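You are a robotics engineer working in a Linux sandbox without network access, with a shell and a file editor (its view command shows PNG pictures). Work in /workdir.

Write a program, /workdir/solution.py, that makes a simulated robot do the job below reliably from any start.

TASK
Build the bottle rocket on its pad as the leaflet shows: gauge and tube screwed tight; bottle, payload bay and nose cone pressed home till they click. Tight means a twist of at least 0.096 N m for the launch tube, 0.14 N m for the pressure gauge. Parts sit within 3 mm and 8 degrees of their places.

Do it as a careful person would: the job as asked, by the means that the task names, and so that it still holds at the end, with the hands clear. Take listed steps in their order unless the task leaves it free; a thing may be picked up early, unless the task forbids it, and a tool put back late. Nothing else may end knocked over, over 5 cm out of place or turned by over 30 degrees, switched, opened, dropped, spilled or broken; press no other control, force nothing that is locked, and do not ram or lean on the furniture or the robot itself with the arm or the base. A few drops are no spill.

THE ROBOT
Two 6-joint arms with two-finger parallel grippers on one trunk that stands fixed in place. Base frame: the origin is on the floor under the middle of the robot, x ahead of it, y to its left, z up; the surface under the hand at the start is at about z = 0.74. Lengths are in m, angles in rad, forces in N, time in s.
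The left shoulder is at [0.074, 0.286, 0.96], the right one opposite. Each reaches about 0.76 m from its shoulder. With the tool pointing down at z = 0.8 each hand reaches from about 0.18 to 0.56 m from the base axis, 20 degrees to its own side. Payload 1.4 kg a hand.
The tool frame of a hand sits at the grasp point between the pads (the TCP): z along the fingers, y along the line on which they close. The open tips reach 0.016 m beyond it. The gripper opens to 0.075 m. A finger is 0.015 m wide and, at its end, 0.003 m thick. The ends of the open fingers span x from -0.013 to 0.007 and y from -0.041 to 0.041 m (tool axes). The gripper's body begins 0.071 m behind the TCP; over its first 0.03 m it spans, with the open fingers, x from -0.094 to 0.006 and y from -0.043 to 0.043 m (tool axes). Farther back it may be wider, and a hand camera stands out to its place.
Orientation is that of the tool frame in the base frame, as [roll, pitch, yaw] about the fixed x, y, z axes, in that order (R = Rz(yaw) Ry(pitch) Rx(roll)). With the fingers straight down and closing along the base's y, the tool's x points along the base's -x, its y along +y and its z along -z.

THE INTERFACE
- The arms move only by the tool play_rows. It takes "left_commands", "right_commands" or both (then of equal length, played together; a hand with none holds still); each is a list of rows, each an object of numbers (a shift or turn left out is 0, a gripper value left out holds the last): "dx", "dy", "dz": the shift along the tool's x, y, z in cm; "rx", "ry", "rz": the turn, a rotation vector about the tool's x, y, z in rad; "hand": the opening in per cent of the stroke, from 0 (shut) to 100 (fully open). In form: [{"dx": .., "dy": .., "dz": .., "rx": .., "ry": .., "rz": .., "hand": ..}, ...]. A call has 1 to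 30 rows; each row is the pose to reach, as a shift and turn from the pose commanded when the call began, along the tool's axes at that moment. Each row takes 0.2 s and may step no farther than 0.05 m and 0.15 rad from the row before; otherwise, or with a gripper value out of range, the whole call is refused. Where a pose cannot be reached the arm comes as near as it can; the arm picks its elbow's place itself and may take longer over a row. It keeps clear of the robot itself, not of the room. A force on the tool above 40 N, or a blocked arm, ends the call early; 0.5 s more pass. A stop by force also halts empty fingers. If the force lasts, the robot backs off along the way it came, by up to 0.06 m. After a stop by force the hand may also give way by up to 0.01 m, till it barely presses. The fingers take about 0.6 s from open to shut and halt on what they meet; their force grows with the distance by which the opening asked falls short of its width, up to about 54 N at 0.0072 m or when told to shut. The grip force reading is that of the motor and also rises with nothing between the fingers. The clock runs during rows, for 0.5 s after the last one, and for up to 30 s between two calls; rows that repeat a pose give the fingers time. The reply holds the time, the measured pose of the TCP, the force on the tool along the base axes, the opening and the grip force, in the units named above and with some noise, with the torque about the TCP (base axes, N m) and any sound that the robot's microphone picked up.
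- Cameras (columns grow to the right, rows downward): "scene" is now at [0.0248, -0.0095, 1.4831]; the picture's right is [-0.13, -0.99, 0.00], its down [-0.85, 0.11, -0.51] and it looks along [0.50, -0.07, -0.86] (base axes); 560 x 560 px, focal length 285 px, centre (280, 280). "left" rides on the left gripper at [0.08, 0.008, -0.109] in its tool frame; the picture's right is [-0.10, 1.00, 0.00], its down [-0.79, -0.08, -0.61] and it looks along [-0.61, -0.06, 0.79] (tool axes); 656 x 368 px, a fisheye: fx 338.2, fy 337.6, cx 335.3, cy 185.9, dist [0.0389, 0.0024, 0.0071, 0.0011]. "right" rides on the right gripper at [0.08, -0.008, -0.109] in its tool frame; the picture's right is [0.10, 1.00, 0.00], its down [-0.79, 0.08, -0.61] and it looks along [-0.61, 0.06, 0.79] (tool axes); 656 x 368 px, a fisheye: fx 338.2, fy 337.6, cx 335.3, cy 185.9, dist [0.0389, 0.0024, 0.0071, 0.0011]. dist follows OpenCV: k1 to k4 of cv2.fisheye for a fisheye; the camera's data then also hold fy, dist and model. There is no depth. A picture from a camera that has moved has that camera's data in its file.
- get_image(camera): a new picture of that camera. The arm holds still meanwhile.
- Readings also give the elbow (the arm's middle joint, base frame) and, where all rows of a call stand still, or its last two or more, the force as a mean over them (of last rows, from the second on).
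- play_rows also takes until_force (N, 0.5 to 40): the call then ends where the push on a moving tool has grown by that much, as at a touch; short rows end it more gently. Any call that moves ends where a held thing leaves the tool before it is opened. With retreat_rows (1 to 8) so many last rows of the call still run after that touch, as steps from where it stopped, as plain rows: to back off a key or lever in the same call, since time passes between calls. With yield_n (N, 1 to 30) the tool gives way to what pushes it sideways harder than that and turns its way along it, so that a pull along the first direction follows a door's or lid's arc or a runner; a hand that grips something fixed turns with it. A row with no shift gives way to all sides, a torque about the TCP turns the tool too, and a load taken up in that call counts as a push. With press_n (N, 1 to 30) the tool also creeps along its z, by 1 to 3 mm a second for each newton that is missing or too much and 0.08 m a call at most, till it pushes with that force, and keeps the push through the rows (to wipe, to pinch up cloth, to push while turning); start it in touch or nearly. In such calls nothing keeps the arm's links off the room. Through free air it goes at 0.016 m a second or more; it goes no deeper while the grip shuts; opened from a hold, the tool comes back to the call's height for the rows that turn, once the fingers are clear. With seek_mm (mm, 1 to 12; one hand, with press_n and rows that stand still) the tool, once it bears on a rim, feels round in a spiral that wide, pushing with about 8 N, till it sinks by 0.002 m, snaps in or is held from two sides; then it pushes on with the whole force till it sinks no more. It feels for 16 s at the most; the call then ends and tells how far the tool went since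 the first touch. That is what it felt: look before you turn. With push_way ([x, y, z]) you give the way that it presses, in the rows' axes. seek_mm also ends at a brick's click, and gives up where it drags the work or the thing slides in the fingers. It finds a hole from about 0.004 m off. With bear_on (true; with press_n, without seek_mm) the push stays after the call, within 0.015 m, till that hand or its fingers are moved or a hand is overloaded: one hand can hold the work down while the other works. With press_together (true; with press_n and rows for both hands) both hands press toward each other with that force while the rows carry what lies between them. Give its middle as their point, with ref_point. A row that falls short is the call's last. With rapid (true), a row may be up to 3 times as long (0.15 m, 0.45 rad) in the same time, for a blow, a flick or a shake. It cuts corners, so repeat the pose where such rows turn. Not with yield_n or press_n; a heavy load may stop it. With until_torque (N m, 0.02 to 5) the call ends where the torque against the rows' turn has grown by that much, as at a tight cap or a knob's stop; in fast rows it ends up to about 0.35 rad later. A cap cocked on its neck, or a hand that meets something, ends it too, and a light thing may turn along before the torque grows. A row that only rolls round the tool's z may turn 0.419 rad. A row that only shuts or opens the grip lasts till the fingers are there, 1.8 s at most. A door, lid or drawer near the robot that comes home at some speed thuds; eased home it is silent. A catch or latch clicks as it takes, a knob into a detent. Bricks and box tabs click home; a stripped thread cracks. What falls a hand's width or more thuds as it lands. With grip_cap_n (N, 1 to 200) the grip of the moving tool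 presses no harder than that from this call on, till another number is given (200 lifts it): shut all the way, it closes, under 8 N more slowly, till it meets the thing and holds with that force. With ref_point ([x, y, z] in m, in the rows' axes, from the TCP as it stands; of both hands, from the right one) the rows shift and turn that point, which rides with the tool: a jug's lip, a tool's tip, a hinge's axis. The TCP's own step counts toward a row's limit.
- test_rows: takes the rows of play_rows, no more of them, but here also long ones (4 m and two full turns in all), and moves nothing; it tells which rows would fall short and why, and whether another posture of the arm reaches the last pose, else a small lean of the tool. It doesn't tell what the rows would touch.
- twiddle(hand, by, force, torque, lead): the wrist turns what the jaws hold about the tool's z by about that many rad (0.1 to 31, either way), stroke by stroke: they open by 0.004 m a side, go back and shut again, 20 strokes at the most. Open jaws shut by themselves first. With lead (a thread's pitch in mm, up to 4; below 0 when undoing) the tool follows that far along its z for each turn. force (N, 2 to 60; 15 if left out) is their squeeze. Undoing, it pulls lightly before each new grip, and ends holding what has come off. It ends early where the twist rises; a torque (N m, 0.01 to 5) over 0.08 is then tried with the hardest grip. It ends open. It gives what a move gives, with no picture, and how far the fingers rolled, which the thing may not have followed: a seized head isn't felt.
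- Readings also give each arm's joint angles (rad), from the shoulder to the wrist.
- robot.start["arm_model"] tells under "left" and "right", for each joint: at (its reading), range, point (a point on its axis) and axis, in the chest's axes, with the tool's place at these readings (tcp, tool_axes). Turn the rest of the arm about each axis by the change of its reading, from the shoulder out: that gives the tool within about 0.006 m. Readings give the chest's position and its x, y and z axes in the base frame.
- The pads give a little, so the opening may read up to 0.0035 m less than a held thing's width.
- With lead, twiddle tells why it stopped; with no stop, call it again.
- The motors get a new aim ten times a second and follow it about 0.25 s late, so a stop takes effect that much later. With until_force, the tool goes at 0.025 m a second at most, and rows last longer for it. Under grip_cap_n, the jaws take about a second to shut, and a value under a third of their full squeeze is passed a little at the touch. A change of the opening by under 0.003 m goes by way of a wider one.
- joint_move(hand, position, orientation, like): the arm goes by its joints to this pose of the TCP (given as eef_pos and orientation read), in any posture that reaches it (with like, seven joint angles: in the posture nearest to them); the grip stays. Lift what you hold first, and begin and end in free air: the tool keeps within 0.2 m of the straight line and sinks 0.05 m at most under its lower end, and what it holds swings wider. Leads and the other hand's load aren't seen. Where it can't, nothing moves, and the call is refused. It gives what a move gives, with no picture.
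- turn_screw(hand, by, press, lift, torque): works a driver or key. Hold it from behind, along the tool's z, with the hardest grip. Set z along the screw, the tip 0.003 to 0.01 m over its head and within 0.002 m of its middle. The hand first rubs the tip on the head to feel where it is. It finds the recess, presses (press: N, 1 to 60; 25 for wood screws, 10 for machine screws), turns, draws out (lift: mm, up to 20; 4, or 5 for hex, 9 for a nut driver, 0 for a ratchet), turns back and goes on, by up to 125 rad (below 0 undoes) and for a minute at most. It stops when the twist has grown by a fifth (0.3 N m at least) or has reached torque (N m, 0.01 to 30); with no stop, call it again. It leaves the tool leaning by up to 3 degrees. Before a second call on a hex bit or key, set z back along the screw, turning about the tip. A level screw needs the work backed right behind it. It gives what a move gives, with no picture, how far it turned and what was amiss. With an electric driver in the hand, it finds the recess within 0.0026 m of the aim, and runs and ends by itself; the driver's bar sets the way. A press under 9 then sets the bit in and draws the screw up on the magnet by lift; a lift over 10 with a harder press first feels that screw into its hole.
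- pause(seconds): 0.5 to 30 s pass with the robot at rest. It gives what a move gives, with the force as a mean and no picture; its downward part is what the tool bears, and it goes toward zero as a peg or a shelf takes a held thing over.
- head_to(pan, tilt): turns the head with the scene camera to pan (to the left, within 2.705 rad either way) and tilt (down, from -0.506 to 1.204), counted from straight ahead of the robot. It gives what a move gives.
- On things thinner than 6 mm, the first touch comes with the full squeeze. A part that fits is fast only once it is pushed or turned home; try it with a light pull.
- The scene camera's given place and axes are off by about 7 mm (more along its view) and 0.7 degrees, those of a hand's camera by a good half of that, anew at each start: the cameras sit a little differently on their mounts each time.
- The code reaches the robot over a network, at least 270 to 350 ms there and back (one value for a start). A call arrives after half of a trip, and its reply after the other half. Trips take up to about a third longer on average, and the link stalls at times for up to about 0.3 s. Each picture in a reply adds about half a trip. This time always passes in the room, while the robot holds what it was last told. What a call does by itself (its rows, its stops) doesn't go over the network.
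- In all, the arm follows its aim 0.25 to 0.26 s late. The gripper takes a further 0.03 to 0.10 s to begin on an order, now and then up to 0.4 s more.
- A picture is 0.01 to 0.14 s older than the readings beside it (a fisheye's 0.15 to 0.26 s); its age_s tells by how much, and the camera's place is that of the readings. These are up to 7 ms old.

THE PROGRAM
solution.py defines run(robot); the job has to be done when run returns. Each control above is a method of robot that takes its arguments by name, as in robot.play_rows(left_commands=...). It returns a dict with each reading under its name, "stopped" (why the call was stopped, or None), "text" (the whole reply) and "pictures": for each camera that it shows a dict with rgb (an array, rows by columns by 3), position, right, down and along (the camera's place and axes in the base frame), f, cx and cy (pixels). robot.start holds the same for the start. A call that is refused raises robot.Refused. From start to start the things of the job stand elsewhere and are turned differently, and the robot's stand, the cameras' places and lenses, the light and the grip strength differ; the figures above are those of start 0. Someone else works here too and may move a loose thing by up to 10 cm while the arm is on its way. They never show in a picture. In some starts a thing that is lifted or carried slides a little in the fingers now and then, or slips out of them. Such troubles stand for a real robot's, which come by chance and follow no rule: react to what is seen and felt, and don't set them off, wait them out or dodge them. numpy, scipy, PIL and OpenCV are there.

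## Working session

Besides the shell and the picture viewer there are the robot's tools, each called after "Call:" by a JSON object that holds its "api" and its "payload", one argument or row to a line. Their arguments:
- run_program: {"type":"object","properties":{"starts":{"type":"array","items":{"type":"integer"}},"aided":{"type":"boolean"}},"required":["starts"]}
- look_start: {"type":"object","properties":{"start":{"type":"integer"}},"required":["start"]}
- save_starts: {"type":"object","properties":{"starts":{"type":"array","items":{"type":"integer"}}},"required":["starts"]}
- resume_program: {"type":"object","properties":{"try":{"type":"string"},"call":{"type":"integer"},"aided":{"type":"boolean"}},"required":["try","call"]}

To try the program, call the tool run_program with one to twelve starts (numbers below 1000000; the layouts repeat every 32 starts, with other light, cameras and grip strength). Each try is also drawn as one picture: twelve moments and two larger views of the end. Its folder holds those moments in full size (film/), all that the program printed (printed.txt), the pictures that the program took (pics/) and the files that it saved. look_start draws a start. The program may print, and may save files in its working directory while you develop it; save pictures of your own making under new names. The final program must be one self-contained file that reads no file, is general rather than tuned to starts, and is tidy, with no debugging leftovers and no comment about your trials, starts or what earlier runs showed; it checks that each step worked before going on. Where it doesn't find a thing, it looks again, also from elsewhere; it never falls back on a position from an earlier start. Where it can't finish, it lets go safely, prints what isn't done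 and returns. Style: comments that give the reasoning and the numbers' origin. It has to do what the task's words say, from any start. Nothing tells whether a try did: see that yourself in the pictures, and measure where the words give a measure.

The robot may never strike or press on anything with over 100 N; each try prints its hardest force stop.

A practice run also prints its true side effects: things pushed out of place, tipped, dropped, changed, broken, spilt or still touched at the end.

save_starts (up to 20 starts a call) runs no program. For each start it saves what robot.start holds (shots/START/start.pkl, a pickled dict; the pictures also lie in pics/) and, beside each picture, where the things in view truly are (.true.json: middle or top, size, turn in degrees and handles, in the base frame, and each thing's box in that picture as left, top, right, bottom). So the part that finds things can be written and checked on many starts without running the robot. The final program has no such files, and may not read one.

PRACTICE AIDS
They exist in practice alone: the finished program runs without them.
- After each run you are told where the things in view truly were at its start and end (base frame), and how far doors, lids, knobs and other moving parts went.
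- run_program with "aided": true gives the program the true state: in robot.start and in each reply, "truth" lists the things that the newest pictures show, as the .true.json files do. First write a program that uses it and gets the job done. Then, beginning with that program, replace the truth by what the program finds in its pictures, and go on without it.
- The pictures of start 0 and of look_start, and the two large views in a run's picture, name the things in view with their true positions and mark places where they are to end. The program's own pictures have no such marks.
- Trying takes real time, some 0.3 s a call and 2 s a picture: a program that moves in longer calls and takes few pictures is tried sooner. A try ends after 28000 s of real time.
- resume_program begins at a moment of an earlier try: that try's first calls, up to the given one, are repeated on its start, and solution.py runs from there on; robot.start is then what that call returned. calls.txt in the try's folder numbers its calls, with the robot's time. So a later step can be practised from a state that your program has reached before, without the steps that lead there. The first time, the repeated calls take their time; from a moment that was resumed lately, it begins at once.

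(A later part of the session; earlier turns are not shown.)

```bash
cd /workdir; cat src/l_hands.py src/i_arm.py
```

```text
# ---------------------------------------------------------------------------
# Taking, lowering, turning and letting go
# ---------------------------------------------------------------------------

@dataclass
class Seat:
    """The place that a thing is to take: at local on a base, or in the room if there is none."""
    thing: Thing
    base: Thing
    local: np.ndarray
    fit: Fit
    aside: np.ndarray = 0       # where it is being tried, counted from where it seems to be

    def pose(self):
        return self.base.pose() @ self.local if self.base else self.local

    def there(self):
        """The thing's pose, counted from the seat."""
        return inv(self.pose()) @ self.thing.pose()

    def height(self):
        return self.there()[2, 3]

    def tool(self, height):
        """Where the tool is when the thing that it holds is so high over the seat."""
        T = shifted(self.pose() @ frame(height * UP), self.aside) @ inv(self.thing.local)
        along_pads = unit(np.cross(T[:3, 1], UP))
        inward = level(heading(shoulder(self.thing.parent.side) - T[:3, 3]))
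        return shifted(T, self.fit.short * along_pads * (along_pads @ inward))

    def haunts(self):
        """Poses on the base in which a thing that is missed may turn up: home, or caught on the mouth."""
        poses = [shifted(self.local, height * UP) for height in (0, self.fit.mouth) if self.base]
        if self.base and self.thing.kind == 'seal':     # canted, it hangs on the tube's top or wedges lower down
            poses += [self.local @ frame((self.fit.mouth - 0.004) * UP, rot(22 * DEG * level(a * DEG)))
                      @ frame(-self.thing.shape.centre) for a in range(0, 360, 45)]
            poses += [shifted(self.local, height * UP) for height in np.arange(0.016, 0.07, 0.012)]
        return poses

    def guesses(self):
        """Offsets at which to try the thing: a sunflower spiral, whose points lie evenly a play apart."""
        return [0.75 * self.fit.play * math.sqrt(k) * level(2.4 * k) for k in range(12)]


class Hands(Scout):
    def __init__(self, robot):
        super().__init__(robot)
        self.grip = None    # the grip that was taken last
        for thing in self.parts['tube'], *self.world.fins:
            thing.seat = Seat(thing, thing.parent, thing.local, INTO_RACK)

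    def held(self):
        return next((thing for thing in self.world.things if thing.parent in self.arms), None)

    @staticmethod
    def holds(arm, grip):
        """Whether the fingers have stopped where the thing's width should stop them."""
        return abs(arm.gap - grip.width) < min(0.003, 0.6 * grip.width)

    def take(self, thing, arm, grip, spin):
        """Close the hand on a thing. It is looked at on the way, as it may have been moved."""
        planned = thing.pose()

        def aim(back, up=0):
            return shifted(spun(thing.pose(), spin) @ grip.pose @ frame([0, 0, -back]), up * UP)

        # Fingers that stand on the table can't be steered, so the hand is brought in line above it.
        balls = placed(aim(0), hand_balls(grip.opening))
        over = max(self.world.ground(thing.place()) + 0.0045 - (balls[:, 2] - balls[:, 3]).min(), 0)
        # A pale part hardly shows against the wall. So it takes proof of absence to doubt a part that is
        # in a holder, and ever more to doubt a loose one again.
        needed = UNSEEN if thing.parent else 0.2 - 0.1 * min(self.world.setbacks, 3)
        arm.opening = grip.opening
        self.travel(arm, aim(grip.back))
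        for back in (grip.back, 0):
            self.look(arm, thing)
            if thing.parent not in self.arms and self.world.scores.get(thing, 1) < needed:
                self.doubt(thing)
                raise Trouble(f'the {thing.kind} is not where it was')
            if norm(offset(planned, thing.pose()) / six(15, 15, 15, 20, 20, 20)) > 1:
                raise Trouble(f'the {thing.kind} has moved')
            if back:
                arm.settle(aim(back), 0.002, 0.004, 2)
                arm.line(aim(0.012, over))
                arm.trim(aim(0.012, over))
            arm.settle(aim(0, over), pace=0.004)
        if over > 0.003:
            arm.press(aim(0), thing.place(), 2.5)      # the table sets the height better than the joints can
        elif over > 0.001:
            arm.line(aim(0, -over / 2), 0.004)
        self.shut(thing, arm, grip, spin)

    def take_in_place(self, seat, angle):
        """Take hold of a part where it sits. Returns the arm, and how much of angle it can turn it by."""
        arm, grip, spin, part = Router(self.world, seat.thing).swing(angle)
        self.take(seat.thing, arm, grip, spin)
        seat.local, seat.aside = spun(seat.local, heading(seat.there()[:3, 0])), 0
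        return arm, part

    def doubt(self, thing):
        """Have a thing sought anew, unless it is in a hand or part of the rocket."""
        if thing.known() and thing.parent not in self.arms and not thing.built:
            thing.missed_at += [thing.middle()] * (thing.parent is None)
            self.world.lose(thing)

    def shut(self, thing, arm, grip, spin):
        arm.grip(grip.shut, SQUEEZE[thing.kind])
        note(f'gap {arm.gap * 1e3:.1f}') #DEV
        thing.touched, arm.heard = True, ''
        if not self.holds(arm, grip):
            self.release(arm, grip)
            self.doubt(thing)
            raise Trouble(f'the {thing.kind} is not well between the fingers')
        # The pads centre the thing between them and square it to their faces.
        seen, meant = inv(arm.tool) @ spun(thing.pose(), spin), inv(grip.pose)
        point = carry(meant, grip.point)
        local = shifted(swung(meant, point, rot_y(offset(meant, seen)[4])),
                        (carry(seen, grip.point) - point) * [1, 0, 1])
        for rider in self.world.things:
            if rider.parent is thing:
                rider.local = frame(R=rot_z(-spin)) @ rider.local
        thing.put(arm, local, six(1, 0.4, 1, 0.7, 2, 0.7), point)
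        self.grip = grip

    @staticmethod
    def release(arm, grip):
        arm.grip(grip.opening)
        arm.line(arm.tool @ frame([0, 0, -grip.back]), 0.012)

    def rake(self, thing):
        """Draw a part nearer with the fingertips, which reach farther out than they can grip."""
        upright = thing.parent is None and lean(thing.pose()) < COCKED
        hook = upright and thing.kind in HOLLOWS and Router(self.world, thing).hook()
        if not hook:
            self.doubt(thing)
            raise Trouble(f'no way to bring the {thing.kind} to its place')
        arm, tool, pull = hook
        note(f'=== rake {thing.kind}') #DEV
        arm.opening = 0
        self.travel(arm, shifted(thing.pose() @ tool, 0.02 * UP))
        for height in (0.02, 0.01):
            self.look(arm, thing)
            arm.settle(shifted(thing.pose() @ tool, height * UP))
        # Sent 5 mm too low, the tips bear on the part with some 2 N.
        start = shifted(thing.pose() @ tool, -0.005 * UP)
        arm.line(start, 0.004)
        arm.follow(arm.reach([shifted(start, k * pull) for k in np.linspace(0, 1, 8)]), 0.006)
        arm.line(shifted(arm.tool, 0.04 * UP))
        self.world.lose(thing)

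    def hand_over(self, thing, tool, grip, spin):
        """Hold a thing out at a pose of the tool, and take it from there with the other hand."""
        giver, held_by = thing.parent, self.grip
        self.travel(giver, tool)
        self.watch(thing)
        self.take(thing, self.other(giver), grip, spin)
        self.release(giver, held_by)
        self.park(giver)
        self.watch(thing)

    def watch(self, thing, base=None):
        """Look at a held thing, and at its base. It may have slid up or down the pads, or tipped."""
        arm, grip, before = thing.parent, self.grip, thing.local
        gone = not self.holds(arm, grip)
        if not gone:
            up = arm.tool[2, :3]
            thing.blur(six(0.2, 0.1, 0.6, 0.1, 0.7, 0.1), carry(thing.local, grip.point),
                       rot_y(math.atan2(up[0], up[2])))
            self.look_closely(thing, *[base] * bool(base))
            # The fingers don't close on the seal's going, so only the pictures tell of that.
            slid = norm(carry(grip.pose @ thing.local, grip.point) - grip.point)
            gone = thing.kind == 'seal' and (self.world.scores.get(thing, 1) < 0.13 or slid > 0.01)
        if gone:
            self.world.lose(thing)
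            self.release(arm, grip)
            raise Trouble(f'the {thing.kind} is no longer between the fingers')
        if base and self.world.scores.get(base, 1) < UNSEEN:
            if self.world.scores.get(self.parts['pad'], 1) < SEEN:
                self.doubt(self.parts['pad'])
            raise Trouble(f'the {base.kind} is not where it was')
        if base and base.built and lean(base.local) > COCKED:
            raise Trouble(f'the {base.kind} has been cocked')
        if base and (self.world.scores.get(thing, 1) < 0.1 or norm(offset(before, thing.local)[3:]) > 10 * DEG):
            raise Trouble(f'the {thing.kind} does not sit in the hand as it did')

    def lift(self, thing, height=LIFT):
        """Lift a held thing; if it is still on its seat, then until it is clear of that."""
        arm, seat = thing.parent, thing.seat
        if seat and norm(seat.there()[:2, 3]) < 0.025:
            height = max(height, seat.fit.clear + HOVER - seat.height())
            self.world.jostle()
        arm.line(shifted(arm.tool, (height + 2 * SAG) * UP), 0.01)
        self.watch(thing)

    def lower(self, seat):
        """Bring a held thing over its seat and down into it. Where it meets a rim, it is lifted
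        off and tried a little to one side: the joints stick too much for it to be rubbed in."""
        thing, fit, arm = seat.thing, seat.fit, seat.thing.parent
        arm.heard = ''
        self.travel(arm, seat.tool(fit.clear + HOVER))
        thing.seat = seat
        self.watch(thing, seat.base)
        start = fit.gate() + 0.0115
        for height in np.linspace(fit.clear + 0.014, start, 2 + int((fit.clear - fit.gate()) / 0.02)):
            arm.line(seat.tool(height))
            arm.trim(seat.tool(height), 0.7)
        if seat.base:
            down = (fit.rests - seat.height()) * UP
            self.lend_an_eye(arm, thing, [down, down - self.grip.back * arm.tool[:3, 2], 0.02 * UP])
        for seat.aside in seat.guesses():
            sunk = self.sink(seat, start) and self.press_down(seat)
            if seat.base and seat.base.built:
                seat.base.blur(six(0.7, 0.7, 0.2, 0.3, 0.3, 4))     # rubbing may have dragged it round
            if sunk or not seat.base or self.has_clicked(seat):
                return
            # On turning back, the joints' friction swallows 8 to 14 mm of the command.
            arm.line(seat.tool(start + 0.015), 0.01)
            arm.line(seat.tool(start))
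            # Meeting the rim may have pushed it askew.
            thing.blur(six(1, 0.1, 1.5, 0.3, 4, 0.3), carry(thing.local, self.grip.point))
        raise Trouble(f'the {thing.kind} does not go in')

    def sink(self, seat, asked):
        """Lower a thing from the height to which it has been sent, for as long as it follows, and steer
        its foot to the seat's axis on the way. Returns whether it has got past the mouth.

        The steps are even, since each change of pace shifts the sticking joints by up to 2 mm."""
        thing, fit, arm = seat.thing, seat.fit, seat.thing.parent
        behind, soft = 0, thing.kind == 'seal'
        note(f'aligned {thing.kind} aside', seat.aside * 1e3) #DEV
        for i in itertools.count():
            if i in (0, 2) and seat.base:
                self.watch(thing, seat.base)
            before = seat.height()
            if before < fit.rests + 0.001:
                break
            step = 0.008 if before < fit.mouth - 0.004 else np.clip(2 * fit.play, 0.0018, 0.004)
            step = min(step, before - fit.rests + 0.001)
            asked -= step
            arm.line(seat.tool(asked), 0.006)
            height = seat.height()
            aim = seat.tool(height)
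            note(f'  to {asked * 1e3:.1f} h {height * 1e3:.1f} off', (thing.place() - (aim @ thing.local)[:3, 3])[:2] * 1e3, offset(aim, arm.tool)[3:] / DEG, 'F', arm.force, arm.heard) #DEV
            if (seat.base and fit.mouth - 0.015 < height < fit.gate() + 0.002
                    and norm(carry(aim, thing.local[:3, 3]) - thing.place()) > 0.0045):
                return soft     # it is sliding down the outside; the seal is rolling, and best let go
            # In free air, too, the hand sticks now and then for up to 7 mm of the command. So falling
            # behind counts only at heights where there is something to meet.
            may_meet = not soft and (height < fit.mouth + 0.003 or abs(height - fit.gate()) < 0.003)
            behind = max(behind + step - (before - height), 0) * may_meet
            if before - height < 0.4 * step and (behind > 0.006 or height - asked > 0.014):
                break
            if behind < 0.0035 and before > fit.mouth - 0.001:
                # Each step lands some 0.5 mm astray, so ever less is made of a single miss.
                arm.trim(aim, max(0.8 - 0.15 * i, 0.35) * np.array([1, 1, 0, 0.5, 0.5, 0.5]), thing.place())
        return seat.height() < max(fit.mouth - 0.003, fit.rests + 0.003)

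    def press_down(self, seat):
        """Press a thing on for as long as it gives. Returns whether it has gone all the way."""
        thing, fit, arm = seat.thing, seat.fit, seat.thing.parent
        for _ in range(10):
            before = seat.height()
            force = fit.push if before < fit.rests + 0.002 else fit.shove
            if force:
                arm.press(seat.tool(before), thing.place(), force)
                note(f'  press h {seat.height() * 1e3:.1f} off', offset(seat.tool(seat.height()), arm.tool) / six(*[1] * 6), 'F', arm.force, arm.heard) #DEV
            if seat.height() > before - 0.0015:
                break
        return self.click_home(seat) if fit.snaps else not fit.shove or seat.height() < fit.rests + 0.004

    @staticmethod
    def has_clicked(seat):
        """Whether the part that is held over a seat has been heard to snap into it."""
        return seat and seat.fit.snaps and 'snap' in seat.thing.parent.heard

    def click_home(self, seat):
        """Press a part ever harder until it has clicked and is down. Returns whether it is.

        A pull would tell nothing: the rocket stands loose on its tube and would come along."""
        thing, arm = seat.thing, seat.thing.parent
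        for force in (11, 16, 22):
            if seat.height() > 0.012 or self.has_clicked(seat) and seat.height() < 0.0015:
                break
            arm.press(seat.tool(seat.height()), thing.place(), force)
            note(f'  click {force} h {seat.height() * 1e3:.1f} F', arm.force, arm.heard) #DEV
        return seat.height() < (0.006 if self.has_clicked(seat) else 0.002)

    def let_go(self, seat):
        """Open the hand, draw it back, and see where the thing has come to rest."""
        arm = seat.thing.parent
        arm.ease()
        self.leave(seat)
        self.draw_back(arm, seat.thing)

    def draw_back(self, arm, thing):
        arm.line(arm.tool @ frame([0, 0, -self.grip.back]), 0.012)
        self.look_closely(thing)

    def leave(self, seat):
        """Open the hand. The thing is taken to stay upright over its seat, turned as it was held."""
        there = seat.there()
        seat.thing.parent.grip(self.grip.opening)
        if seat.base:
            shift, sigma = np.clip(there[2, 3], 0, 0.006) / 2 * UP, six(0.8, 0.8, 4, 1.5, 1.5, 1.5)
        else:
            shift, sigma = seat.local[:3, :3] @ there[:3, 3] * [1, 1, 0], six(2, 2, 0.1, 0, 0, 2)
        seat.thing.put(seat.base, spun(shifted(seat.local, shift), heading(there[:3, 0])), sigma)

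    @staticmethod
    def arc(arm, start, axis, angle, sink=0.0):
        """The joint readings that swing the tool from start about the z of axis, sinking on the way."""
        shares = np.linspace(0, 1, int(abs(angle) / 0.05) + 2)[1:]
        return arm.reach([shifted(swung(start, axis[:3, 3], rot(axis[:3, 2] * angle * k)), -sink * k * UP)
                          for k in shares])

    @staticmethod
    def turned(start, end, about):
        """The turn about the upright from one pose to another; it is taken to be near about."""
        return wrap(heading((end @ inv(start))[:3, 0]) - about) + about


# ---------------------------------------------------------------------------
# Moving an arm
# ---------------------------------------------------------------------------

class Arm(ArmModel):
    """The poses given to these methods are where the tool is to be in truth."""

    def __init__(self, robot, state, name, start):
        super().__init__(state, name, start)
        self.robot = robot
        self.command = self.reading
        self.lead = np.zeros(6)     # what is added to a command, against sag and friction
        self.opening = STROKE
        self.parked = False
        self.stopped, self.heard = None, ''
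        self.adrift, self.joint_angles = False, None

    def play(self, commands, **options):
        """Play poses as the motors count them. Returns False if that was stopped on the way."""
        self.parked = False
        for first in range(0, len(commands), 30):
            batch = commands[first:first + 30]
            steps = inv(self.command) @ np.array(batch)
            rows = [dict(zip(('dx', 'dy', 'dz', 'rx', 'ry', 'rz', 'hand'),
                             map(float, (*100 * D[:3, 3], *rotvec(D), 100 * self.opening / STROKE))))
                    for D in steps]
            try:
                reply = self.robot.play_rows(**{f'{self.name}_commands': rows}, **options)
            except self.robot.Refused as refusal:
                raise Trouble(f'a move of the {self.name} arm was refused: {refusal}') from None
            self.read(reply)
            self.command, self.joint_angles = batch[-1], reply[f'{self.name}_joint angles']
            self.heard += str(reply.get('heard') or '')
            self.stopped = reply['stopped'] or ('out of reach' in reply['text'] and 'out of reach')
            if self.stopped:
                self.command, self.adrift = self.reading, True
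                return False
        return True

    def take_bearings(self):
        """After a stop, rows count from where the tool was at that moment, which is not told. Half a
        degree of doubt is 5 mm at arm's length. A move by the joints is given outright, and ends that."""
        here = self.reading
        with contextlib.suppress(self.robot.Refused):
            self.read(self.robot.joint_move(
                hand=self.name, position=here[:3, 3].tolist(), like=list(self.joint_angles),
                orientation=Rotation.from_matrix(here[:3, :3]).as_euler('xyz').tolist()))
            self.command, self.adrift = here, False

    def follow(self, q, pace=0.045, hold=0, **options):
        """Go along joint readings, at most pace (one figure, or one for each) in a row's time."""
        poses = np.concatenate([[self.command], nudged(forward(self.side, q)[2], self.lead)])
        steps = inv(poses[:-1]) @ poses[1:]
        pace = np.broadcast_to(pace, len(q))
        # A row may step 0.05 m and 0.15 rad; slow rows turn more slowly too.
        time = np.r_[0, np.cumsum(np.maximum(
            norm(steps[:, :3, 3]) / pace, norm(rotvec(steps)) / np.minimum(0.13, 8 * pace)) + 1e-9)]
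        commands = []
        for t in np.linspace(0, time[-1], math.ceil(time[-1]) + 1)[1:]:
            i = min(np.searchsorted(time, t), len(q)) - 1
            share = (t - time[i]) / (time[i + 1] - time[i])
            commands.append(nudged(poses[i], share * offset(poses[i], poses[i + 1])))
        return self.play(commands + commands[-1:] * hold, **options)

    def reach(self, poses):
        q = self.solve(np.array(poses))
        if slack(q).min() < 0:
            raise Trouble(f'out of the {self.name} arm\'s reach')
        return q

    def line(self, T, pace=0.015):
        """Go straight to T."""
        if not self.follow(self.reach([T]), pace):
            raise Trouble(f'the {self.name} arm was stopped: {self.stopped}')

    def settle(self, T, across=0.001, along=0.002, tries=4, pace=0.015):
        """Go straight to T, and correct until the readings agree: across and along the upright.
        The height is corrected only once, as the fingers may be standing on something."""
        self.line(T, pace)
        for again in range(tries):
            miss = offset(self.tool, T)
            if norm(miss[:2]) < across and (abs(miss[2]) < along or again) and norm(miss[3:]) < 0.012:
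                return
            self.trim(T, [0.7, 0.7, 0, 0.7, 0.7, 0.7] if again else [0.9, 0.9, 0.9, 0.7, 0.7, 0.7])
            self.line(T, pace)

    def trim(self, T, share=0.9, point=None):
        """From now on, make up for a share of the tool's miss of T, as it shows at some point."""
        miss = offset(self.tool, T)
        lever = np.zeros(3) if point is None else point - self.tool[:3, 3]
        miss[:3] += np.cross(miss[3:], lever)
        miss *= share
        miss[:3] -= np.cross(miss[3:], lever)
        self.lead = np.clip(self.lead + miss, -LEAD_LIMIT, LEAD_LIMIT)

    def press(self, T, point, force):
        """With the tool at T, bear down on a point with so many N.

        Each joint is sent as far beyond as its share of the load calls for. A command that merely
        lay lower would also push outward, and cock the part."""
        torques = np.cross(self.axes, point - self.points) @ (-force * UP)
        if not self.follow(self.reach([T]) + torques / STIFFNESS, 0.008, hold=1):
            raise Trouble(f'the {self.name} arm was stopped: {self.stopped}')

    def grip(self, opening, squeeze=None):
        """Bring the fingers to an opening, pressing with no more than a squeeze in N on the way."""
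        self.opening = min(opening, STROKE)
        self.play([self.command] * (6 if squeeze else 2), **({'grip_cap_n': squeeze} if squeeze else {}))

    def roll_lag(self):
        """By how much the last joint trails its command, clockwise."""
        return (inverse(self.side, self.command) - self.q)[5]

    def ease(self):
        """Stop pushing against whatever the hand has met."""
        self.follow(self.q[None], 0.015)


LEAD_LIMIT = six(10, 10, 14, 2, 2, 2)       # more than sag and friction call for
STIFFNESS = np.array([120, 120, 120, 45, 11, 11])   # of the joints, in N m for each rad of lag
```

```bash
cd /workdir; cat src/j_plan.py
```

```text
# ---------------------------------------------------------------------------
# Choosing grips, and routes for a thing that one grip can't take all the way
# ---------------------------------------------------------------------------

@dataclass
class Grip:
    pose: np.ndarray    # the tool in the thing's frame
    point: np.ndarray   # the middle between the pads, in the thing's frame
    width: float        # the opening that is read when the thing is held
    opening: float      # the opening with which the fingers pass over it
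    back: float         # how far the tool draws back along its z to be clear of it
    cost: float
    shut: float = 0     # the opening that is asked for in order to hold it


# Where each kind is best held, in mm: the point's x and height, the way that the tool leans
# (degrees), how far toward the fingertips the point lies from the TCP, the least height of the tips
# (they stay over the table and over the rim of what the part sinks into), the part's width there,
# and the lean that suits best.
HOLDS = dict(
    gauge=[(0, 22, 0, 5, 9, 40, 10)],
    tube=[(0, 80, 0, 3, 60, 20, 10)],
    seal=[(0, 4, 0, 12, 0.5, 33, 10), (0, 4, 0, 3, -20, 33, 10)],
    collar=[(0, 40, 0, 3, 20, 48, 15)],
    can=[(0, 52, 45, 4, 30, 61, 20)],
    fin=[(30, 42, 180, 3, 20, 4, 30), (38, 34, 180, 6, 20, 4, -10), (27, 40, 0, 3, 20, 4, -40)],
    bottle=[(0, 115, 0, 3, 80, 52, 30)],
    bay=[(0, 14, 0, 5, 3, 60, 15)],
    ballast=[(0, 13.5, 0, 12.5, 10.3, 43, 10)],
    chute=[(0, 22, 0, 5, 9, 27, 15)],
    nose=[(0, 36, 0, 8, 12, 59, 20)])
# Other places by which a part can be held if it has fallen or is hard to get at: the point's x and
# height, the axes of a tool that would come straight down there, and the width.
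ODD_HOLDS = dict(
    gauge=[(0, z, DOWN, width) for z, width in ((17, 40), (25, 40), (6, 23))],
    tube=[(0, z, DOWN, 20) for z in (25, 47, 75)],
    seal=[(0, z, DOWN, 33) for z in (3, 5)],
    collar=[(0, z, DOWN, 48) for z in (12, 26, 41)],
    can=[(0, z, rot_z(45 * DEG) @ DOWN, 61) for z in (9, 31, 55)],
    fin=[(22, 30, DOWN, 4), (42, 18, DOWN, 4), (27.5, 8, rot_z(TURN / 4) @ DOWN, 55),
         (27.5, 16, rot_z(TURN / 4) @ DOWN, 55), (6, 32, rot_x(TURN / 4), 64)],
    bottle=[(0, z, DOWN, 52) for z in (72, 95, 120)],
    bay=[(0, z, DOWN, width) for z, width in ((6, 60), (19, 60), (29, 52))],
    ballast=[(0, z, DOWN, 43) for z in (4, 9, 14)],
    chute=[(0, z, DOWN, 27) for z in (8, 17, 26)],
    nose=[(0, z, DOWN, 59) for z in (10, 26, 42)])
# Where a fingertip can be put into a part to draw it along: how far on this side of its axis, and how high.
HOLLOWS = dict(seal=(0, 0.005), ballast=(0.003, 0.016), bay=(0.012, 0.029))
# The squeeze in N: gentle for what is hollow or soft, hard for the thin tube that has to be screwed.
SQUEEZE = dict(gauge=20, tube=45, seal=5, collar=10, can=15, fin=20, bottle=12, bay=20, ballast=20,
               chute=10, nose=15)


def tried_grip(kind, pose, point, width, spare, cost):
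    """A list with that grip, if the hand then touches the thing with its pads alone."""
    shape = SHAPES[kind]
    balls = placed(pose, hand_balls(min(width + 3, 1.1 * width) * MM))
    back = np.clip(0.028 - carry(inv(pose), shape.corners)[:, 2].min(), 0.04, 0.085)
    # The pads give by about 1 mm, and the bottle a little itself. The seal is squeezed by 1.9 mm:
    # at 0.44 N a mm that holds it, yet leaves it round enough to pass over the tube.
    read = (width - dict(bottle=3, seal=1.9, fin=0.4, tube=2).get(kind, 0.8)) * MM
    grip = Grip(pose, point, read, min((width + spare) * MM, STROKE), back, cost, read * (kind == 'seal'))
    return [grip] if (shape.distance(balls[:, :3]) - balls[:, 3]).min() > 0 else []


@functools.cache
def good_grips(kind):
    grips = []
    tips = np.array([(x, 0, FINGER[0, 0]) for x in FINGER[0, 1:3]]) * MM
    for (x, z, facing, depth, lowest, width, best), tilt in itertools.product(HOLDS[kind], range(-40, 71, 10)):
        # A shallow grip is taken nearer to the corner of the tips that hangs lowest.
        aside = dict(seal=5.6, ballast=2.4)[kind] * math.tanh(tilt / 15) if depth > 10 else 0
        within = np.array([aside, 0, depth]) * MM
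        point = np.array([x, 0, z]) * MM
        pose = frame(point, pointing(facing * DEG, tilt * DEG)) @ frame(-within)
        pose[2, 3] += max(0, lowest * MM - carry(pose, tips)[:, 2].min())
        cost = min(0.5 * ((tilt - best) / 40) ** 2, 1.5) + 0.6 * (depth > 10)
        grips += tried_grip(kind, pose, point, width, 16, cost)
    return grips


@functools.cache
def odd_grips(kind):
    """Grips from all sides, out to the very tips; a round part holds even a little short of its middle."""
    grips = []
    for (x, z, axes, width), tilt in itertools.product(ODD_HOLDS[kind], range(-175, 181, 5)):
        pads = [(0, 4, 0), (0, 9, 0.3), (0, 12.5, 0.8), (4, 13, 1.2), (-3.5, 13, 1.2)]
        if kind != 'fin' and 30 < tilt < 70:
            pads += [(aside, 15 + 0.08 * width, 3) for aside in (-4, 0)]
        point = np.array([x, 0, z]) * MM
        off_centre = norm(point - SHAPES[kind].centre) / 0.04
        for aside, depth, cost in pads * (tilt % 15 == 0 or 40 < tilt < 60):
            pose = frame(point, axes @ rot_y(tilt * DEG)) @ frame([-aside * MM, 0, -depth * MM])
            grips += tried_grip(kind, pose, point, width, 9, 1.5 + cost + off_centre)
    return grips


def forks():
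    """With the bottle on, the fingers can't get round the can. They turn it by forking a fin loosely."""
    return [dataclasses.replace(grip, pose=RAILS[0] @ grip.pose, point=carry(RAILS[0], grip.point),
                                width=0.0065, shut=0.0065) for grip in good_grips('fin')]


def straddles():
    """Ways to stand the lowest corners of the fingertips on the seal, each 3 mm clear of the tube."""
    corner, top = np.array([FINGER[0, 1], 0, FINGER[0, 0]]) * MM, SHAPES['seal'].high[2] * UP
    return [Grip(frame(top, pointing(0, tilt * DEG)) @ frame(-corner), top, 0.026, 0.026, 0.02, tilt / 60)
            for tilt in range(5, 56, 10)]


def likenesses(kind):
    """The turns about its own axis that make no difference to a thing."""
    return np.arange(0, TURN, dict(fin=TURN, can=TURN / 4).get(kind, SPIN_STEP))


SPIN_STEP = 10 * DEG
LIFT = 0.03         # takes any part out of its holder


@dataclass
class Fit:
    """How a part goes onto its base. Heights are those of its foot over its seat, in m."""
    mouth: float        # where the close fit begins
    clear: float        # where it is above everything
    play: float         # how far off it may be at the mouth and still go in
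    rests: float = 0    # where the hand leaves off lowering it
    push: float = 3     # the force, in N, with which it is pressed down there
    shove: float = 4    # the force with which it is helped on if it sticks before that
    snaps: bool = False
    short: float = 0    # how far short of the middle it is brought to the mouth

    def gate(self):
        """The height at which the part has to be in line."""
        return self.clear if self.clear < self.mouth + 0.01 else self.mouth


SET_DOWN, INTO_RACK = Fit(0.011, 0.004, 0.004, push=1), Fit(0.009, 0.009, 0.0015, push=1)
HOVER = 0.018
COCKED = 6 * DEG    # the task allows 8 degrees


@dataclass
class Station:
    """A pose in which a thing is taken or left, and what that costs with each arm and grip."""
    pose: np.ndarray
    cost: np.ndarray    # by arm and grip
    spin: np.ndarray    # by arm and grip: the best turn of the thing about its own axis
    base: Thing = None  # what it rests on there
    fit: Fit = None
    giver: Arm = None   # for a station in the air: the arm that hands the thing to the other
    turn: float = 0     # how far the base has to be turned first


class Router:
    """Plans how one thing gets from where it is to where it belongs."""

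    def __init__(self, world, thing, held_by=None, odd=False):
        """held_by is the grip in which the thing is now. With odd, odd grips may be used to take it."""
        self.world, self.thing, self.in_hand = world, thing, bool(held_by)
        extra = []
        if held_by:
            extra = [dataclasses.replace(held_by, pose=inv(thing.local), cost=0)]
        elif odd:
            self.grips = odd_grips(thing.kind)
            costs = self.source().cost + [grip.cost for grip in self.grips]
            best = {}       # for each arm and each way of the tool
            for arm, i in zip(*np.unravel_index(np.argsort(costs, None)[:np.isfinite(costs).sum()], costs.shape)):
                best.setdefault((arm, *self.grips[i].pose[:3, 1:3].ravel().round(2)), i)
            extra = [self.grips[i] for i in set(best.values())]
        self.grips = good_grips(thing.kind) + extra
        if thing.kind == 'can' and world.parts['bottle'].built:
            self.grips = forks()

    def costs(self, poses, rise):
        """What it costs each arm to hold the thing at some poses with each grip, to draw back from
        there, and to lift it. The cost grows from 0 as a joint nears its end or the hand an obstacle."""
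        grips = self.grips
        tools = poses[..., None, :, :] @ np.array([grip.pose for grip in grips])
        back = tools @ frame([[0, 0, -grip.back] for grip in grips])
        gaps = np.broadcast_to([grip.opening for grip in grips], tools.shape[:-2])
        costs = np.full((2, *gaps.shape), np.inf)
        for arm, cost in zip(self.world.arms, costs):
            space = Space(self.world, arm, [self.thing], other_arm=False)
            q = arm.solve(np.array([tools, back, shifted(tools, rise * UP)]))
            # Near a straight elbow, a few mm more of reach take a great deal of its range.
            margin = np.minimum(slack(q), 0.5 * (q[..., 2] - 0.45)).min(0)
            able = (margin > 0.02) & (tools[..., 2, 2] < 0.5)
            if able.any():
                q = q[:, able]
                room = np.min([space.clearance(k, gaps[able], grazing=True) for k in q], 0)
                cost[able] = (np.where(room > 0.001, (np.maximum(0.012 - room, 0) / 0.007) ** 2, np.inf)
                              + (np.maximum(0.3 - margin[able], 0) / 0.2) ** 2
                              + 0.3 * (q[0, :, 4] - TURN / 4) ** 2 + 0.08 * q[0, :, 5] ** 2)
        # After a setback the costs are shaken up, so that the same thing is not tried over and over.
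        setbacks = self.world.setbacks
        return costs + max(setbacks - 1, 0) * np.random.default_rng(setbacks).random(costs.shape)

    def station(self, pose, base=None, fit=SET_DOWN, spins=None, to_turn=False):
        """With to_turn, the hand should be able to go on clockwise from there."""
        spins = likenesses(self.thing.kind) if spins is None else spins
        costs = self.costs(spun(pose, spins), max(LIFT, fit.clear + HOVER))
        if to_turn:
            easy = costs < costs.min((0, 1, 2)) + 3
            run = np.cumprod([np.roll(easy, k, 1) for k in range(1, 16)], 0).sum(0) * SPIN_STEP
            costs += 1.5 / (run + 0.3)
        return Station(pose, costs.min(1), spins[costs.argmin(1)], base, fit)

    def source(self):
        pose = self.thing.pose()
        if self.in_hand:
            cost = np.full((2, len(self.grips)), np.inf)
            cost[self.world.arms.index(self.thing.parent), -1] = 0
            return Station(pose, cost, cost)
        return self.station(pose)

    def spots(self):
        """Some free places on the table, well within the area in which things have stood."""
        world, thing = self.world, self.thing
        hull = ConvexHull(np.array(world.footprint)).equations
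        points = grid(np.subtract(*AREA), (np.array(AREA[1]) / 0.01).astype(int), 0.02).reshape(-1, 2)
        points = points[(points @ hull[:, :2].T + hull[:, 2]).max(1) < 0]
        points = np.c_[points, np.full(len(points), TABLE)]
        solids = Space(world, world.arms[0], [thing]).solids
        room = np.min([shape.distance(carry(T, points + z * UP)) - berth
                       for T, shape, berth in solids for z in (0.01, 0.06)], 0)
        spots = []
        for i in np.argsort(-np.minimum(room, 0.09) + 0.02 * points[:, 0]):
            if room[i] > thing.shape.high[0] + 0.02 and all(norm(points[i] - p) > 0.055 for p in spots):
                spots.append(points[i])
        return spots[:24]

    def relays(self):
        """Ever more places where the thing might be set down for a new grip."""
        world, kind = self.world, self.thing.kind
        yield []
        if kind == 'fin':
            rack = world.parts['rack']
            taken = [fin.place() for fin in world.fins if fin.known() and fin.parent not in world.arms]
            yield [self.station(T, rack, INTO_RACK) for T in rack.pose() @ np.array(RACK_SLOTS)
                   if all(norm(T[:3, 3] - p) > 0.02 for p in taken)]
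        spots, step = self.spots(), dict(fin=45, can=30).get(kind, 360)
        spins = likenesses(kind)[::1 if step < 360 else 2]
        yield [self.station(frame(p, rot_z(yaw * DEG)), spins=spins)
               for p in spots for yaw in range(0, 90 if kind == 'can' else 360, step)]
        arms = np.arange(2)[:, None] + np.zeros(len(self.grips))
        yield [Station(None, np.where(arms == i, HANDOVER_COST, np.inf), arms * 0, giver=arm)
               for i, arm in enumerate(world.arms)]

    def route(self, goals):
        """The first leg of the cheapest route to one of some stations."""
        stations = [self.source(), *goals]
        for more in self.relays():
            stations += more
            leg = self.first_leg(stations, len(goals))
            if leg.cost < 2 * LEG_COST + 1.5:
                return leg
        while leg.end and leg.end.giver:
            leg.meeting = self.meeting(leg.arm, leg.grip, leg.then)
            if leg.meeting:
                break
            leg.end.cost[self.world.arms.index(leg.arm), [grip is leg.grip for grip in self.grips]] = np.inf
            leg = self.first_leg(stations, len(goals))
        return leg

    def first_leg(self, stations, goals):
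        """Of the cheapest route from the first station to one of the next so many."""
        price = np.array([grip.cost / 2 for grip in self.grips])
        only_good = np.where(np.arange(len(price)) < len(good_grips(self.thing.kind)), 0, np.inf)
        arrive = np.float32([station.cost + price for station in stations])
        leave = np.float32([np.where(self.world.arms[0] is s.giver, [[np.inf], [0]], [[0], [np.inf]]) + price
                            if s.giver else s.cost + price for s in stations])
        leave[1:] += only_good
        legs = np.array([(arrive + cost).min((1, 2)) for cost in leave]) + LEG_COST
        legs[1:1 + goals] = np.inf
        total, before = dijkstra(np.where(legs < np.inf, legs, 0), indices=0, return_predecessors=True)
        stops = [1 + total[1:1 + goals].argmin()]
        if total[stops[0]] == np.inf:
            return Leg(np.inf)
        while before[stops[0]]:
            stops.insert(0, before[stops[0]])
        at = np.unravel_index((leave[0] + arrive[stops[0]]).argmin(), leave[0].shape)
        end, then, goal = (stations[stop] for stop in (stops[0], stops[:2][-1], stops[-1]))
        return Leg(total[stops[-1]], self.world.arms[at[0]], self.grips[at[1]], stations[0].spin[at],
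                   end, end.spin[at], then, goal)

    def meeting(self, giver, held_by, then):
        """How an arm can hand the thing to the other, for the way on to a station: the pose of the
        giver's tool, and the taker's grip with its turn about the thing's axis. None if it can't."""
        taker = self.world.arms[self.world.arms[0] is giver]
        theirs = placed(held_by.pose, hand_balls(np.array([held_by.width, held_by.opening])))
        theirs = np.vstack([*theirs, theirs[1] - [*held_by.pose[:3, 2] * 0.02, 0]])
        takes = []
        for grip, onward in zip(good_grips(self.thing.kind), then.cost[self.world.arms.index(taker)]):
            for spin in likenesses(self.thing.kind)[::3 if self.thing.kind != 'can' else 1] if onward < np.inf else ():
                pose = spun(np.eye(4), spin) @ grip.pose
                own = np.vstack([placed(pose @ frame([0, 0, -back]), hand_balls(gap))
                                 for back, gap in ((0, grip.width), (0, grip.opening), (0.02, grip.opening))])
                room = room_between(own, theirs)
                if room > 0.002:
                    takes.append((grip, spin, inv(held_by.pose) @ pose,
                                  grip.cost + onward + (max(0.012 - room, 0) / 0.007) ** 2))
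        if not takes:
            return None
        tools = np.array([frame(place, pointing(-giver.side * yaw * DEG, tilt * DEG) @ rot_z(roll * DEG))
                          for place in MEETING_PLACES for yaw in (20, 45, 70, 95) for tilt in (15, 40, 65, 90)
                          for roll in range(-120, 121, 30)])
        q = giver.solve(tools)
        tools, q = tools[slack(q) > 0.15], q[slack(q) > 0.15]
        meets = tools[:, None] @ np.array([take[2] for take in takes])
        r = taker.solve(np.array([meets, meets @ frame([0, 0, -0.08])]))
        margin = np.minimum(slack(r).min(0), slack(q)[:, None])
        costs = (np.where(margin > 0.1, (np.maximum(0.5 - margin, 0) / 0.3) ** 2, np.inf)
                 + [take[3] for take in takes] + 5 * tools[:, None, 2, 3])
        spaces = [Space(self.world, arm, [self.thing], other_arm=False) for arm in (giver, taker)]
        for i, j in zip(*np.unravel_index(np.argsort(costs, None)[:min(np.isfinite(costs).sum(), 300)], costs.shape)):
            links = link_balls(giver.chain(q[i])[0]), link_balls(taker.chain(r[0, i, j])[0])
            hands = placed(tools[i], BODY_BALLS), placed(meets[i, j], BODY_BALLS)
            if min(spaces[0].clearance(q[i:i + 1], STROKE).min(), spaces[1].clearance(r[:, i, j], STROKE).min(),
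                   room_between(np.vstack([links[0], hands[0]]), links[1]),
                   room_between(links[0], hands[1])) > 0.02:
                return tools[i], *takes[j][:2]
        return None

    def hook(self):
        """How best to put the shut fingertips into a low, hollow part and draw it toward a shoulder:
        the arm, the tool's pose in the thing's frame, and the pull. None if there is no way."""
        world, thing, options = self.world, self.thing, []
        yaw, tilt, roll = np.array(list(itertools.product(
            range(-20, 21, 10), range(38, 72, 3), range(-90, 91, 10)))).T * DEG
        for arm in world.arms:
            bearing = heading(thing.place() - shoulder(arm.side))
            pull, (near, height) = -0.06 * level(bearing), HOLLOWS[thing.kind]
            tools = frame(thing.place() + near * unit(pull) + height * UP,
                          pointing(bearing + yaw, tilt) @ rot_z(roll)) @ frame([0, 0, -FINGER[0, 0] * MM])
            q = arm.solve(np.array([shifted(tools, move) for move in (0 * UP, 0.02 * UP, pull / 2, pull)]))
            able = np.flatnonzero(slack(q).min(0) > 0.1)
            if len(able) and all(world.free(thing, shifted(thing.pose(), k * pull)) for k in (0.6, 1.2)):
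                space = Space(world, arm, [thing], other_arm=False)
                room = np.min([space.clearance(k[able], 0.0, grazing=True) for k in q], 0)
                costs = (np.maximum(0.4 - slack(q).min(0)[able], 0) / 0.2) ** 2 + (np.maximum(0.012 - room, 0) / 0.007) ** 2
                options += [(cost + tilt[i], arm, inv(thing.pose()) @ tools[i], pull)
                            for i, cost in zip(able[room > 0.001], costs[room > 0.001])]
        return min(options, key=first)[1:] if options else None

    def swing(self, angle):
        """How best to take hold of the thing to turn it about its axis: the arm, the grip, the turn
        of the thing at which to begin, and how much of angle is done in one stroke."""
        thing, step = self.thing, math.copysign(SPIN_STEP, angle)
        around = np.arange(0, TURN, SPIN_STEP)
        costs = self.costs(spun(thing.pose(), around), 0)
        starts = np.rint(likenesses(thing.kind) / SPIN_STEP).astype(int)
        count = min(math.ceil(angle / step), 18)
        ahead = costs[:, (starts + np.arange(count + 1)[:, None] * int(np.sign(angle))) % len(around)]
        # What rides on the thing turns with the hand, so it need only be missed at the start.
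        riders = self.world.group(thing)[1:]
        for (i, start), (j, grip) in itertools.product(enumerate(starts), enumerate(self.grips * bool(riders))):
            balls = placed(spun(thing.pose(), around[start]) @ grip.pose, hand_balls(grip.opening))
            room = min((r.shape.distance(carry(inv(r.pose()), balls[:, :3])) - balls[:, 3]).min() for r in riders)
            ahead[:, :, i, j] += np.inf if room < 0.001 else (max(0.008 - room, 0) / 0.005) ** 2
        done = np.minimum(np.arange(1, count + 1) * SPIN_STEP, abs(angle))
        worst = np.maximum.accumulate(ahead, 1)[:, 1:]
        total = worst + [grip.cost for grip in self.grips] + (1.5 * min(abs(angle), 3) / done)[:, None, None]
        a, n, i, j = np.unravel_index(total.argmin(), total.shape)
        if total[a, n, i, j] == np.inf:
            raise Trouble(f'no way to turn the {thing.kind}')
        return self.world.arms[a], self.grips[j], around[starts[i]], math.copysign(done[n], angle)


@dataclass
class Leg:
    cost: float             # of the whole route
    arm: Arm = None
    grip: Grip = None
    taken_at: float = 0     # the turn about the thing's own axis with which the grip is taken
    end: Station = None
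    left_at: float = 0      # the same where it is left
    then: Station = None    # the station after that
    goal: Station = None
    meeting: tuple = None   # if the leg ends in the air: see Router.meeting()


LEG_COST, HANDOVER_COST = 2.5, 1.5
MEETING_PLACES = [(x, y, z) for x in (0.33, 0.42) for y in (-0.1, 0.1) for z in (0.93, 1.06)]
```

```bash
cd /workdir; cat src/e_world.py; cat dev.py
```

```text
# ---------------------------------------------------------------------------
# What is where: one Kalman filter over the arms' errors, the cameras and the things
# ---------------------------------------------------------------------------

class Filter:
    def __init__(self):
        self.members = []
        self.P = np.zeros((0, 0))

    def enrol(self, member, sigma):
        """Give a member its share of the state, and return where that lies."""
        start = len(self.P)
        self.P = np.pad(self.P, (0, len(sigma)))
        self.P[start:, start:] = np.diag(np.square(sigma))
        self.members.append(member)
        return slice(start, len(self.P))

    def correct(self, step):
        for member in self.members:
            if step[member.at].any():
                member.correct(step[member.at])

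    @contextlib.contextmanager
    def supposing(self):
        """What is changed or learnt in here is forgotten afterwards."""
        P, saved = self.P.copy(), [dict(vars(member)) for member in self.members]
        yield
        self.P = P
        for member, fields in zip(self.members, saved):
            vars(member).update(fields)


class Node:
    """A frame that rides on a parent (None: the room). Its place there is being estimated."""

    def __init__(self, state, parent=None, local=np.eye(4), sigma=np.zeros(6)):
        self.state, self.parent, self.local = state, parent, local
        self.at = state.enrol(self, sigma)

    def pose(self):
        return self.parent.pose() @ self.local if self.parent else self.local

    def place(self):
        return self.pose()[:3, 3]

    def jacobian(self):
        """The twist of this frame in the room for each unit of the state."""
        if self.parent:
            J, axes = self.parent.jacobian(), self.parent.pose()[:3, :3]
        else:
            J, axes = np.zeros((6, len(self.state.P))), np.eye(3)
        J[:, self.at] += pose_twists(self.place(), axes)
        return J

    def correct(self, step):
        self.local = nudged(self.local, step)

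    def blur(self, sigma, pivot=None, axes=np.eye(3)):
        """Allow that it has shifted, and turned about a pivot; all is given in its parent's frame."""
        M = pose_twists(np.zeros(3) if pivot is None else pivot - self.local[:3, 3], axes)
        self.state.P[self.at, self.at] += M * np.square(sigma) @ M.T

    def put(self, parent, local, sigma, pivot=None):
        """Forget where it was."""
        self.parent, self.local = parent, local
        self.state.P[self.at] = self.state.P[:, self.at] = 0
        self.blur(sigma, pivot)


class Thing(Node):
    def __init__(self, state, kind, *where):
        super().__init__(state, *where)
        self.kind, self.shape = kind, SHAPES[kind]
        self.found = self.parent is not None
        self.built = False      # it has been fitted to the rocket
        self.screwed = False    # it may be caught in its thread, and would take the pad along if lifted
        self.touched = False    # it has been between the fingers, and so may have fallen over
        self.seat = None        # the place in which it has last stood or been tried
        self.last_place = None
        self.missed_at = []     # places on the table at which it was sought in vain

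    def known(self):
        return self.found and (not isinstance(self.parent, Thing) or self.parent.known())

    def rides_on(self, other):
        return other in (self, self.parent) or isinstance(self.parent, Thing) and self.parent.rides_on(other)

    def middle(self):
        return carry(self.pose(), self.shape.centre)


class Finger(Node):
    """Seeing the fingers tells how the camera sits on the hand."""

    def __init__(self, arm, side):
        self.state, self.parent, self.side = arm.state, arm, side
        self.kind, self.shape = 'finger', FINGERS[side]

    @property
    def local(self):
        return frame([0, self.side * self.parent.gap / 2, 0])

    def jacobian(self):
        return self.parent.jacobian()


class ArmModel:
    """Where an arm truly is, given its readings.

    The readings are off by an offset in each joint, by the joints' give under the arm's weight,
    by a shift and tilt of the mount, and by a small rest that changes from posture to posture."""

    TYPICAL = np.r_[np.zeros(6), 0, 0, 0.01, 0.008, np.zeros(4), -0.018, np.zeros(6)]
    DRIFT = six(0.7, 0.7, 0.7, 0.08, 0.08, 0.08)
    SPREAD = np.r_[0.015, 0.015, 0.02, 0.04, 0.04, 0.025, 0.001, 0.0015, 0.006, 0.008,
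                   0.004, 0.004, 0.005, 0.004, 0.007, DRIFT]

    def __init__(self, state, name, start):
        self.state, self.name, self.side = state, name, 1 if name == 'left' else -1
        self.errors = self.TYPICAL.copy()
        self.at = state.enrol(self, self.SPREAD)
        self.q = None
        self.read(start)
        self.fingers = [Finger(self, side) for side in (-1, 1)]
        self.camera = Node(state, self, inv(self.reading) @ camera_pose(start['pictures'][name]),
                           six(3, 2.5, 4, 0.3, 0.3, 0.3))

    def read(self, reply):
        position, angles, self.gap, self.force, self.moment = (
            np.array(reply[f'{self.name}_{key}'])
            for key in ('eef_pos', 'orientation', 'finger_gap', 'wrist_force', 'moment'))
        self.reading = frame(position, Rotation.from_euler('xyz', angles).as_matrix())
        q = inverse(self.side, self.reading)
        if self.q is not None:
            rest = slice(self.at.stop - 6, self.at.stop)
            keep = math.exp(-norm(q - self.q) / 0.4)
            self.errors[-6:] *= keep
            self.state.P[rest] *= keep
            self.state.P[:, rest] *= keep
            self.state.P[rest, rest] += np.diag(self.DRIFT ** 2 * (1 - keep ** 2))
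        self.q = q
        self.correct(0)

    def correct(self, step):
        self.errors = self.errors + step
        R = rot([*self.errors[13:15], 0])
        self.mount = frame(shoulder(self.side) - R @ shoulder(self.side) + self.errors[10:13], R)
        self.points, self.axes, self.tool = self.chain(self.q)

    def bend(self, q):
        bend = np.zeros_like(q) + self.errors[:6]
        bend[..., 1:5] += self.errors[6:10] * weight_torques(q)
        return bend

    def chain(self, q):
        """As forward(), but what is true when the joints read q."""
        points, axes, tool = forward(self.side, q + self.bend(q))
        return (carry(self.mount, points), axes @ self.mount[:3, :3].T,
                nudged(self.mount @ tool, self.errors[-6:]))

    def solve(self, T):
        """What the joints have to read for the tool to be truly at T."""
        q = inverse(self.side, inv(self.mount) @ nudged(T, -self.errors[-6:]))
        return q - self.bend(q - self.bend(q))

    def pose(self):
        return self.tool

    def jacobian(self):
        J = np.zeros((6, len(self.state.P)))
        joints = twists(self.axes, self.points)
        J[:, self.at] = np.hstack([joints, joints[:, 1:5] * weight_torques(self.q),
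                                   pose_twists(self.points[0])[:, :5],
                                   pose_twists(self.tool[:3, 3])])
        return J

    def bodies(self, camera):
        """What of this arm may hide things from a camera."""
        links = [(LINK, frame(a, onto(UP, b - a))) for a, b in zip(self.points[1:3], self.points[2:4])]
        case = [] if camera is self.camera else [(CAMERA_CASE, self.tool)]
        return ([(shape, T, None) for shape, T in links + case + [(PALM, self.tool)]]
                + [(finger.shape, finger.pose(), finger) for finger in self.fingers])


def camera_pose(picture):
    return frame(picture['position'], Rotation.from_matrix(
        np.array([picture[axis] for axis in ('right', 'down', 'along')]).T).as_matrix())


# ------------------------------- development only -------------------------------
import pickle, time, os, sys, traceback
np.set_printoptions(precision=1, suppress=True, linewidth=220)
NAMES={'launch pad':'pad','neck seal':'seal','release collar':'collar','fin can':'can','rocket fin':'fin','ballast weight':'ballast','rolled parachute':'chute','launch tube':'tube','rocket bottle':'bottle','payload bay':'bay','nose cone':'nose','pressure gauge':'gauge','fin holder':'rack','bottle holder':'stand'}
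def snapshot(w):
    M=w.state.members; d=[]
    for m in M:
        e={k:v for k,v in m.__dict__.items() if k not in('state','parent','shape','robot','fingers','camera','at','seat')}
        if hasattr(m,'parent'): e['parent']=M.index(m.parent) if m.parent else None
        d.append(e)
    return dict(members=d,P=np.float32(w.state.P),colours={M.index(k):v for k,v in w.table_colours.items()},footprint=w.footprint)
def restore(w,s):
    M=w.state.members; w.state.P=np.float64(s['P']); w.table_colours={M[k]:v for k,v in s['colours'].items()}; w.footprint=s['footprint']
    if len(s['members'])<len(M): w.state.P=np.pad(w.state.P,(0,6))
    for m,e in zip(M,s['members']):
        m.__dict__.update(e)
        if isinstance(m,Thing) and 'touched' not in e: m.touched=False
        if isinstance(m,Thing) and 'screwed' not in e: m.screwed=False
        if isinstance(m,Thing) and 'missed_at' not in e: m.missed_at=[]
        if 'parent' in e: m.parent=None if e['parent'] is None else M[e['parent']]
class Tap:
    def __init__(s,robot,n=0): s.robot=robot; s.start=robot.start; s.Refused=robot.Refused; s.n=n; s.truth=None; s.moves=open('moves.pkl','wb'); s.clock=0
    def __getattr__(s,k):
        def call(**kw):
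            if s.n>LIMIT or time.time()-T0>60*MINUTES: raise Enough
            r=getattr(s.robot,k)(**kw); s.n+=1; s.clock=r.get('clock',s.clock)
            if k=='get_image': s.truth=r.get('truth')
            if r.get('stopped') or r.get('heard') or 'out of reach' in r['text']:
                extra=[l for l in r['text'].split('\n') if not l.startswith(('clock','left_','right_','chest','head','truth','left joints','right joints','stops so far'))]
                note('  >>',' '.join(extra)[:230])
            return r
        return call
TAP=None; RESUME=None; STOP=None
BRIEF=[]; LOG=None; LIMIT=1600; T0=time.time(); MINUTES=56
class Enough(BaseException): pass
def note(*a):
    if LOG is None: return
    s=' '.join(map(str,a)); print(f'[{TAP.n}]',s,file=LOG,flush=True)
    if s.startswith('aligned') and BRIEF: BRIEF[-1]+='+'
    if s.startswith(('===','turn can','askew')): BRIEF.append(f"{TAP.n} {s.replace('=== ','').split(' [')[0]}")
    if s.startswith('TROUBLE'): BRIEF.append(f'{TAP.n} !{s[8:75]}')
_study=World.study
def study(w,picture,camera,focus=(),widely=False):
    if TAP is None: return _study(w,picture,camera,focus,widely)
    pickle.dump(dict(n=TAP.n,world=snapshot(w),pic={k:v for k,v in picture.items() if k!='rgb'},camera=w.state.members.index(camera),focus=[w.state.members.index(t) for t in focus],search=widely,truth=TAP.truth,grip=JOB.grip and JOB.grip.__dict__),LOOKS); LOOKS.flush()
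    t=time.process_time(); had=[x for x in w.things if x.found]; v=_study(w,picture,camera,focus,widely); CPU[0]+=time.process_time()-t
    s=f"look {'scene' if camera is w.head_camera else camera.parent.name[0]}"
    for x in w.things:
        if x in focus or x.found!=(x in had):
            s+=f" | {x.kind}{'' if x.found else ' LOST'} {w.scores.get(x,np.nan):.2f}"
            c=[t for t in TAP.truth or [] if NAMES.get(t['name'])==x.kind]
            if c and x.known():
                p=x.middle()+(x.pose()[:3,0]*.01 if x.kind=='pad' else 0); t=min(c,key=lambda t:norm(p-t['centre'])); e=(p-t['centre'])*1e3
                if x.kind in('pad','rack','stand'): e[2]=0
                s+=f" e{e} t{lean(x.pose())/DEG:.0f}/{t['tilt']}"
    if '|' in s: note(s)
    return v
World.study=study
_play=Arm.play
def play(a,commands,**o):
    r=_play(a,commands,**o)
    if TAP: pickle.dump(dict(n=TAP.n,arm=a.name,rows=len(commands),cmd=commands[-1],read=a.reading,tool=a.tool,q=a.q,lead=a.lead,force=a.force,moment=a.moment,gap=a.gap,opt=o,stopped=a.stopped),TAP.moves); TAP.moves.flush()
    return r
Arm.play=play
def mark(job):
    if TAP: pickle.dump(dict(n=TAP.n,world=snapshot(job.world),grip=job.grip and job.grip.__dict__),MARKS); MARKS.flush(); note('mark')
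def done(job,number,kind): return number-5<4-len(job.free_rails()) if kind=='fin' else job.parts[kind].built
def loadall(fn):
    f=open(fn,'rb'); out=[]
    while True:
        try: out.append(pickle.load(f))
        except EOFError: return out
CPU=[0]
def run(robot):
    global TAP,LOOKS,MARKS,JOB,LOG
    LOG=open('log.txt','w')
    LOOKS=open('looks.pkl','wb'); MARKS=open('marks.pkl','wb'); TAP=Tap(robot,RESUME[1] if RESUME else 0); start=robot.start
    if RESUME:
        import glob
        TAP.start=dict(start,pictures=pickle.load(open('/workdir/shots/0/start.pkl','rb'))['pictures'])
    JOB=job=Job(TAP)
    if RESUME:
        m=[m for f in('looks','marks') for m in loadall(f'/workdir/runs/{RESUME[0]}/{f}.pkl') if m['n']==RESUME[1]][-1]; restore(job.world,m['world']); job.survey=lambda:None; job.grip=m['grip'] and Grip(**m['grip'])
        for t in job.world.things:
            if t.built: t.seat=Seat(t,t.parent,t.local,SET_DOWN)
    try: (STOP or Job.work)(job); job.wind_up()
    except (Trouble,Enough) as e: BRIEF.append('END '+repr(e)); traceback.print_exc(file=LOG)
    except Exception: BRIEF.append(traceback.format_exc()[-500:])
    B=[b for i,b in enumerate(BRIEF) if b.split(' ',1)[-1] not in [x.split(' ',1)[-1] for x in BRIEF[max(0,i-2):i]] or 'fin' in b]
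    LOG.flush(); print('; '.join(B)[-1300:],f'| cpu {time.process_time():.0f} real {(time.time()-T0)/60:.0f} min')
```

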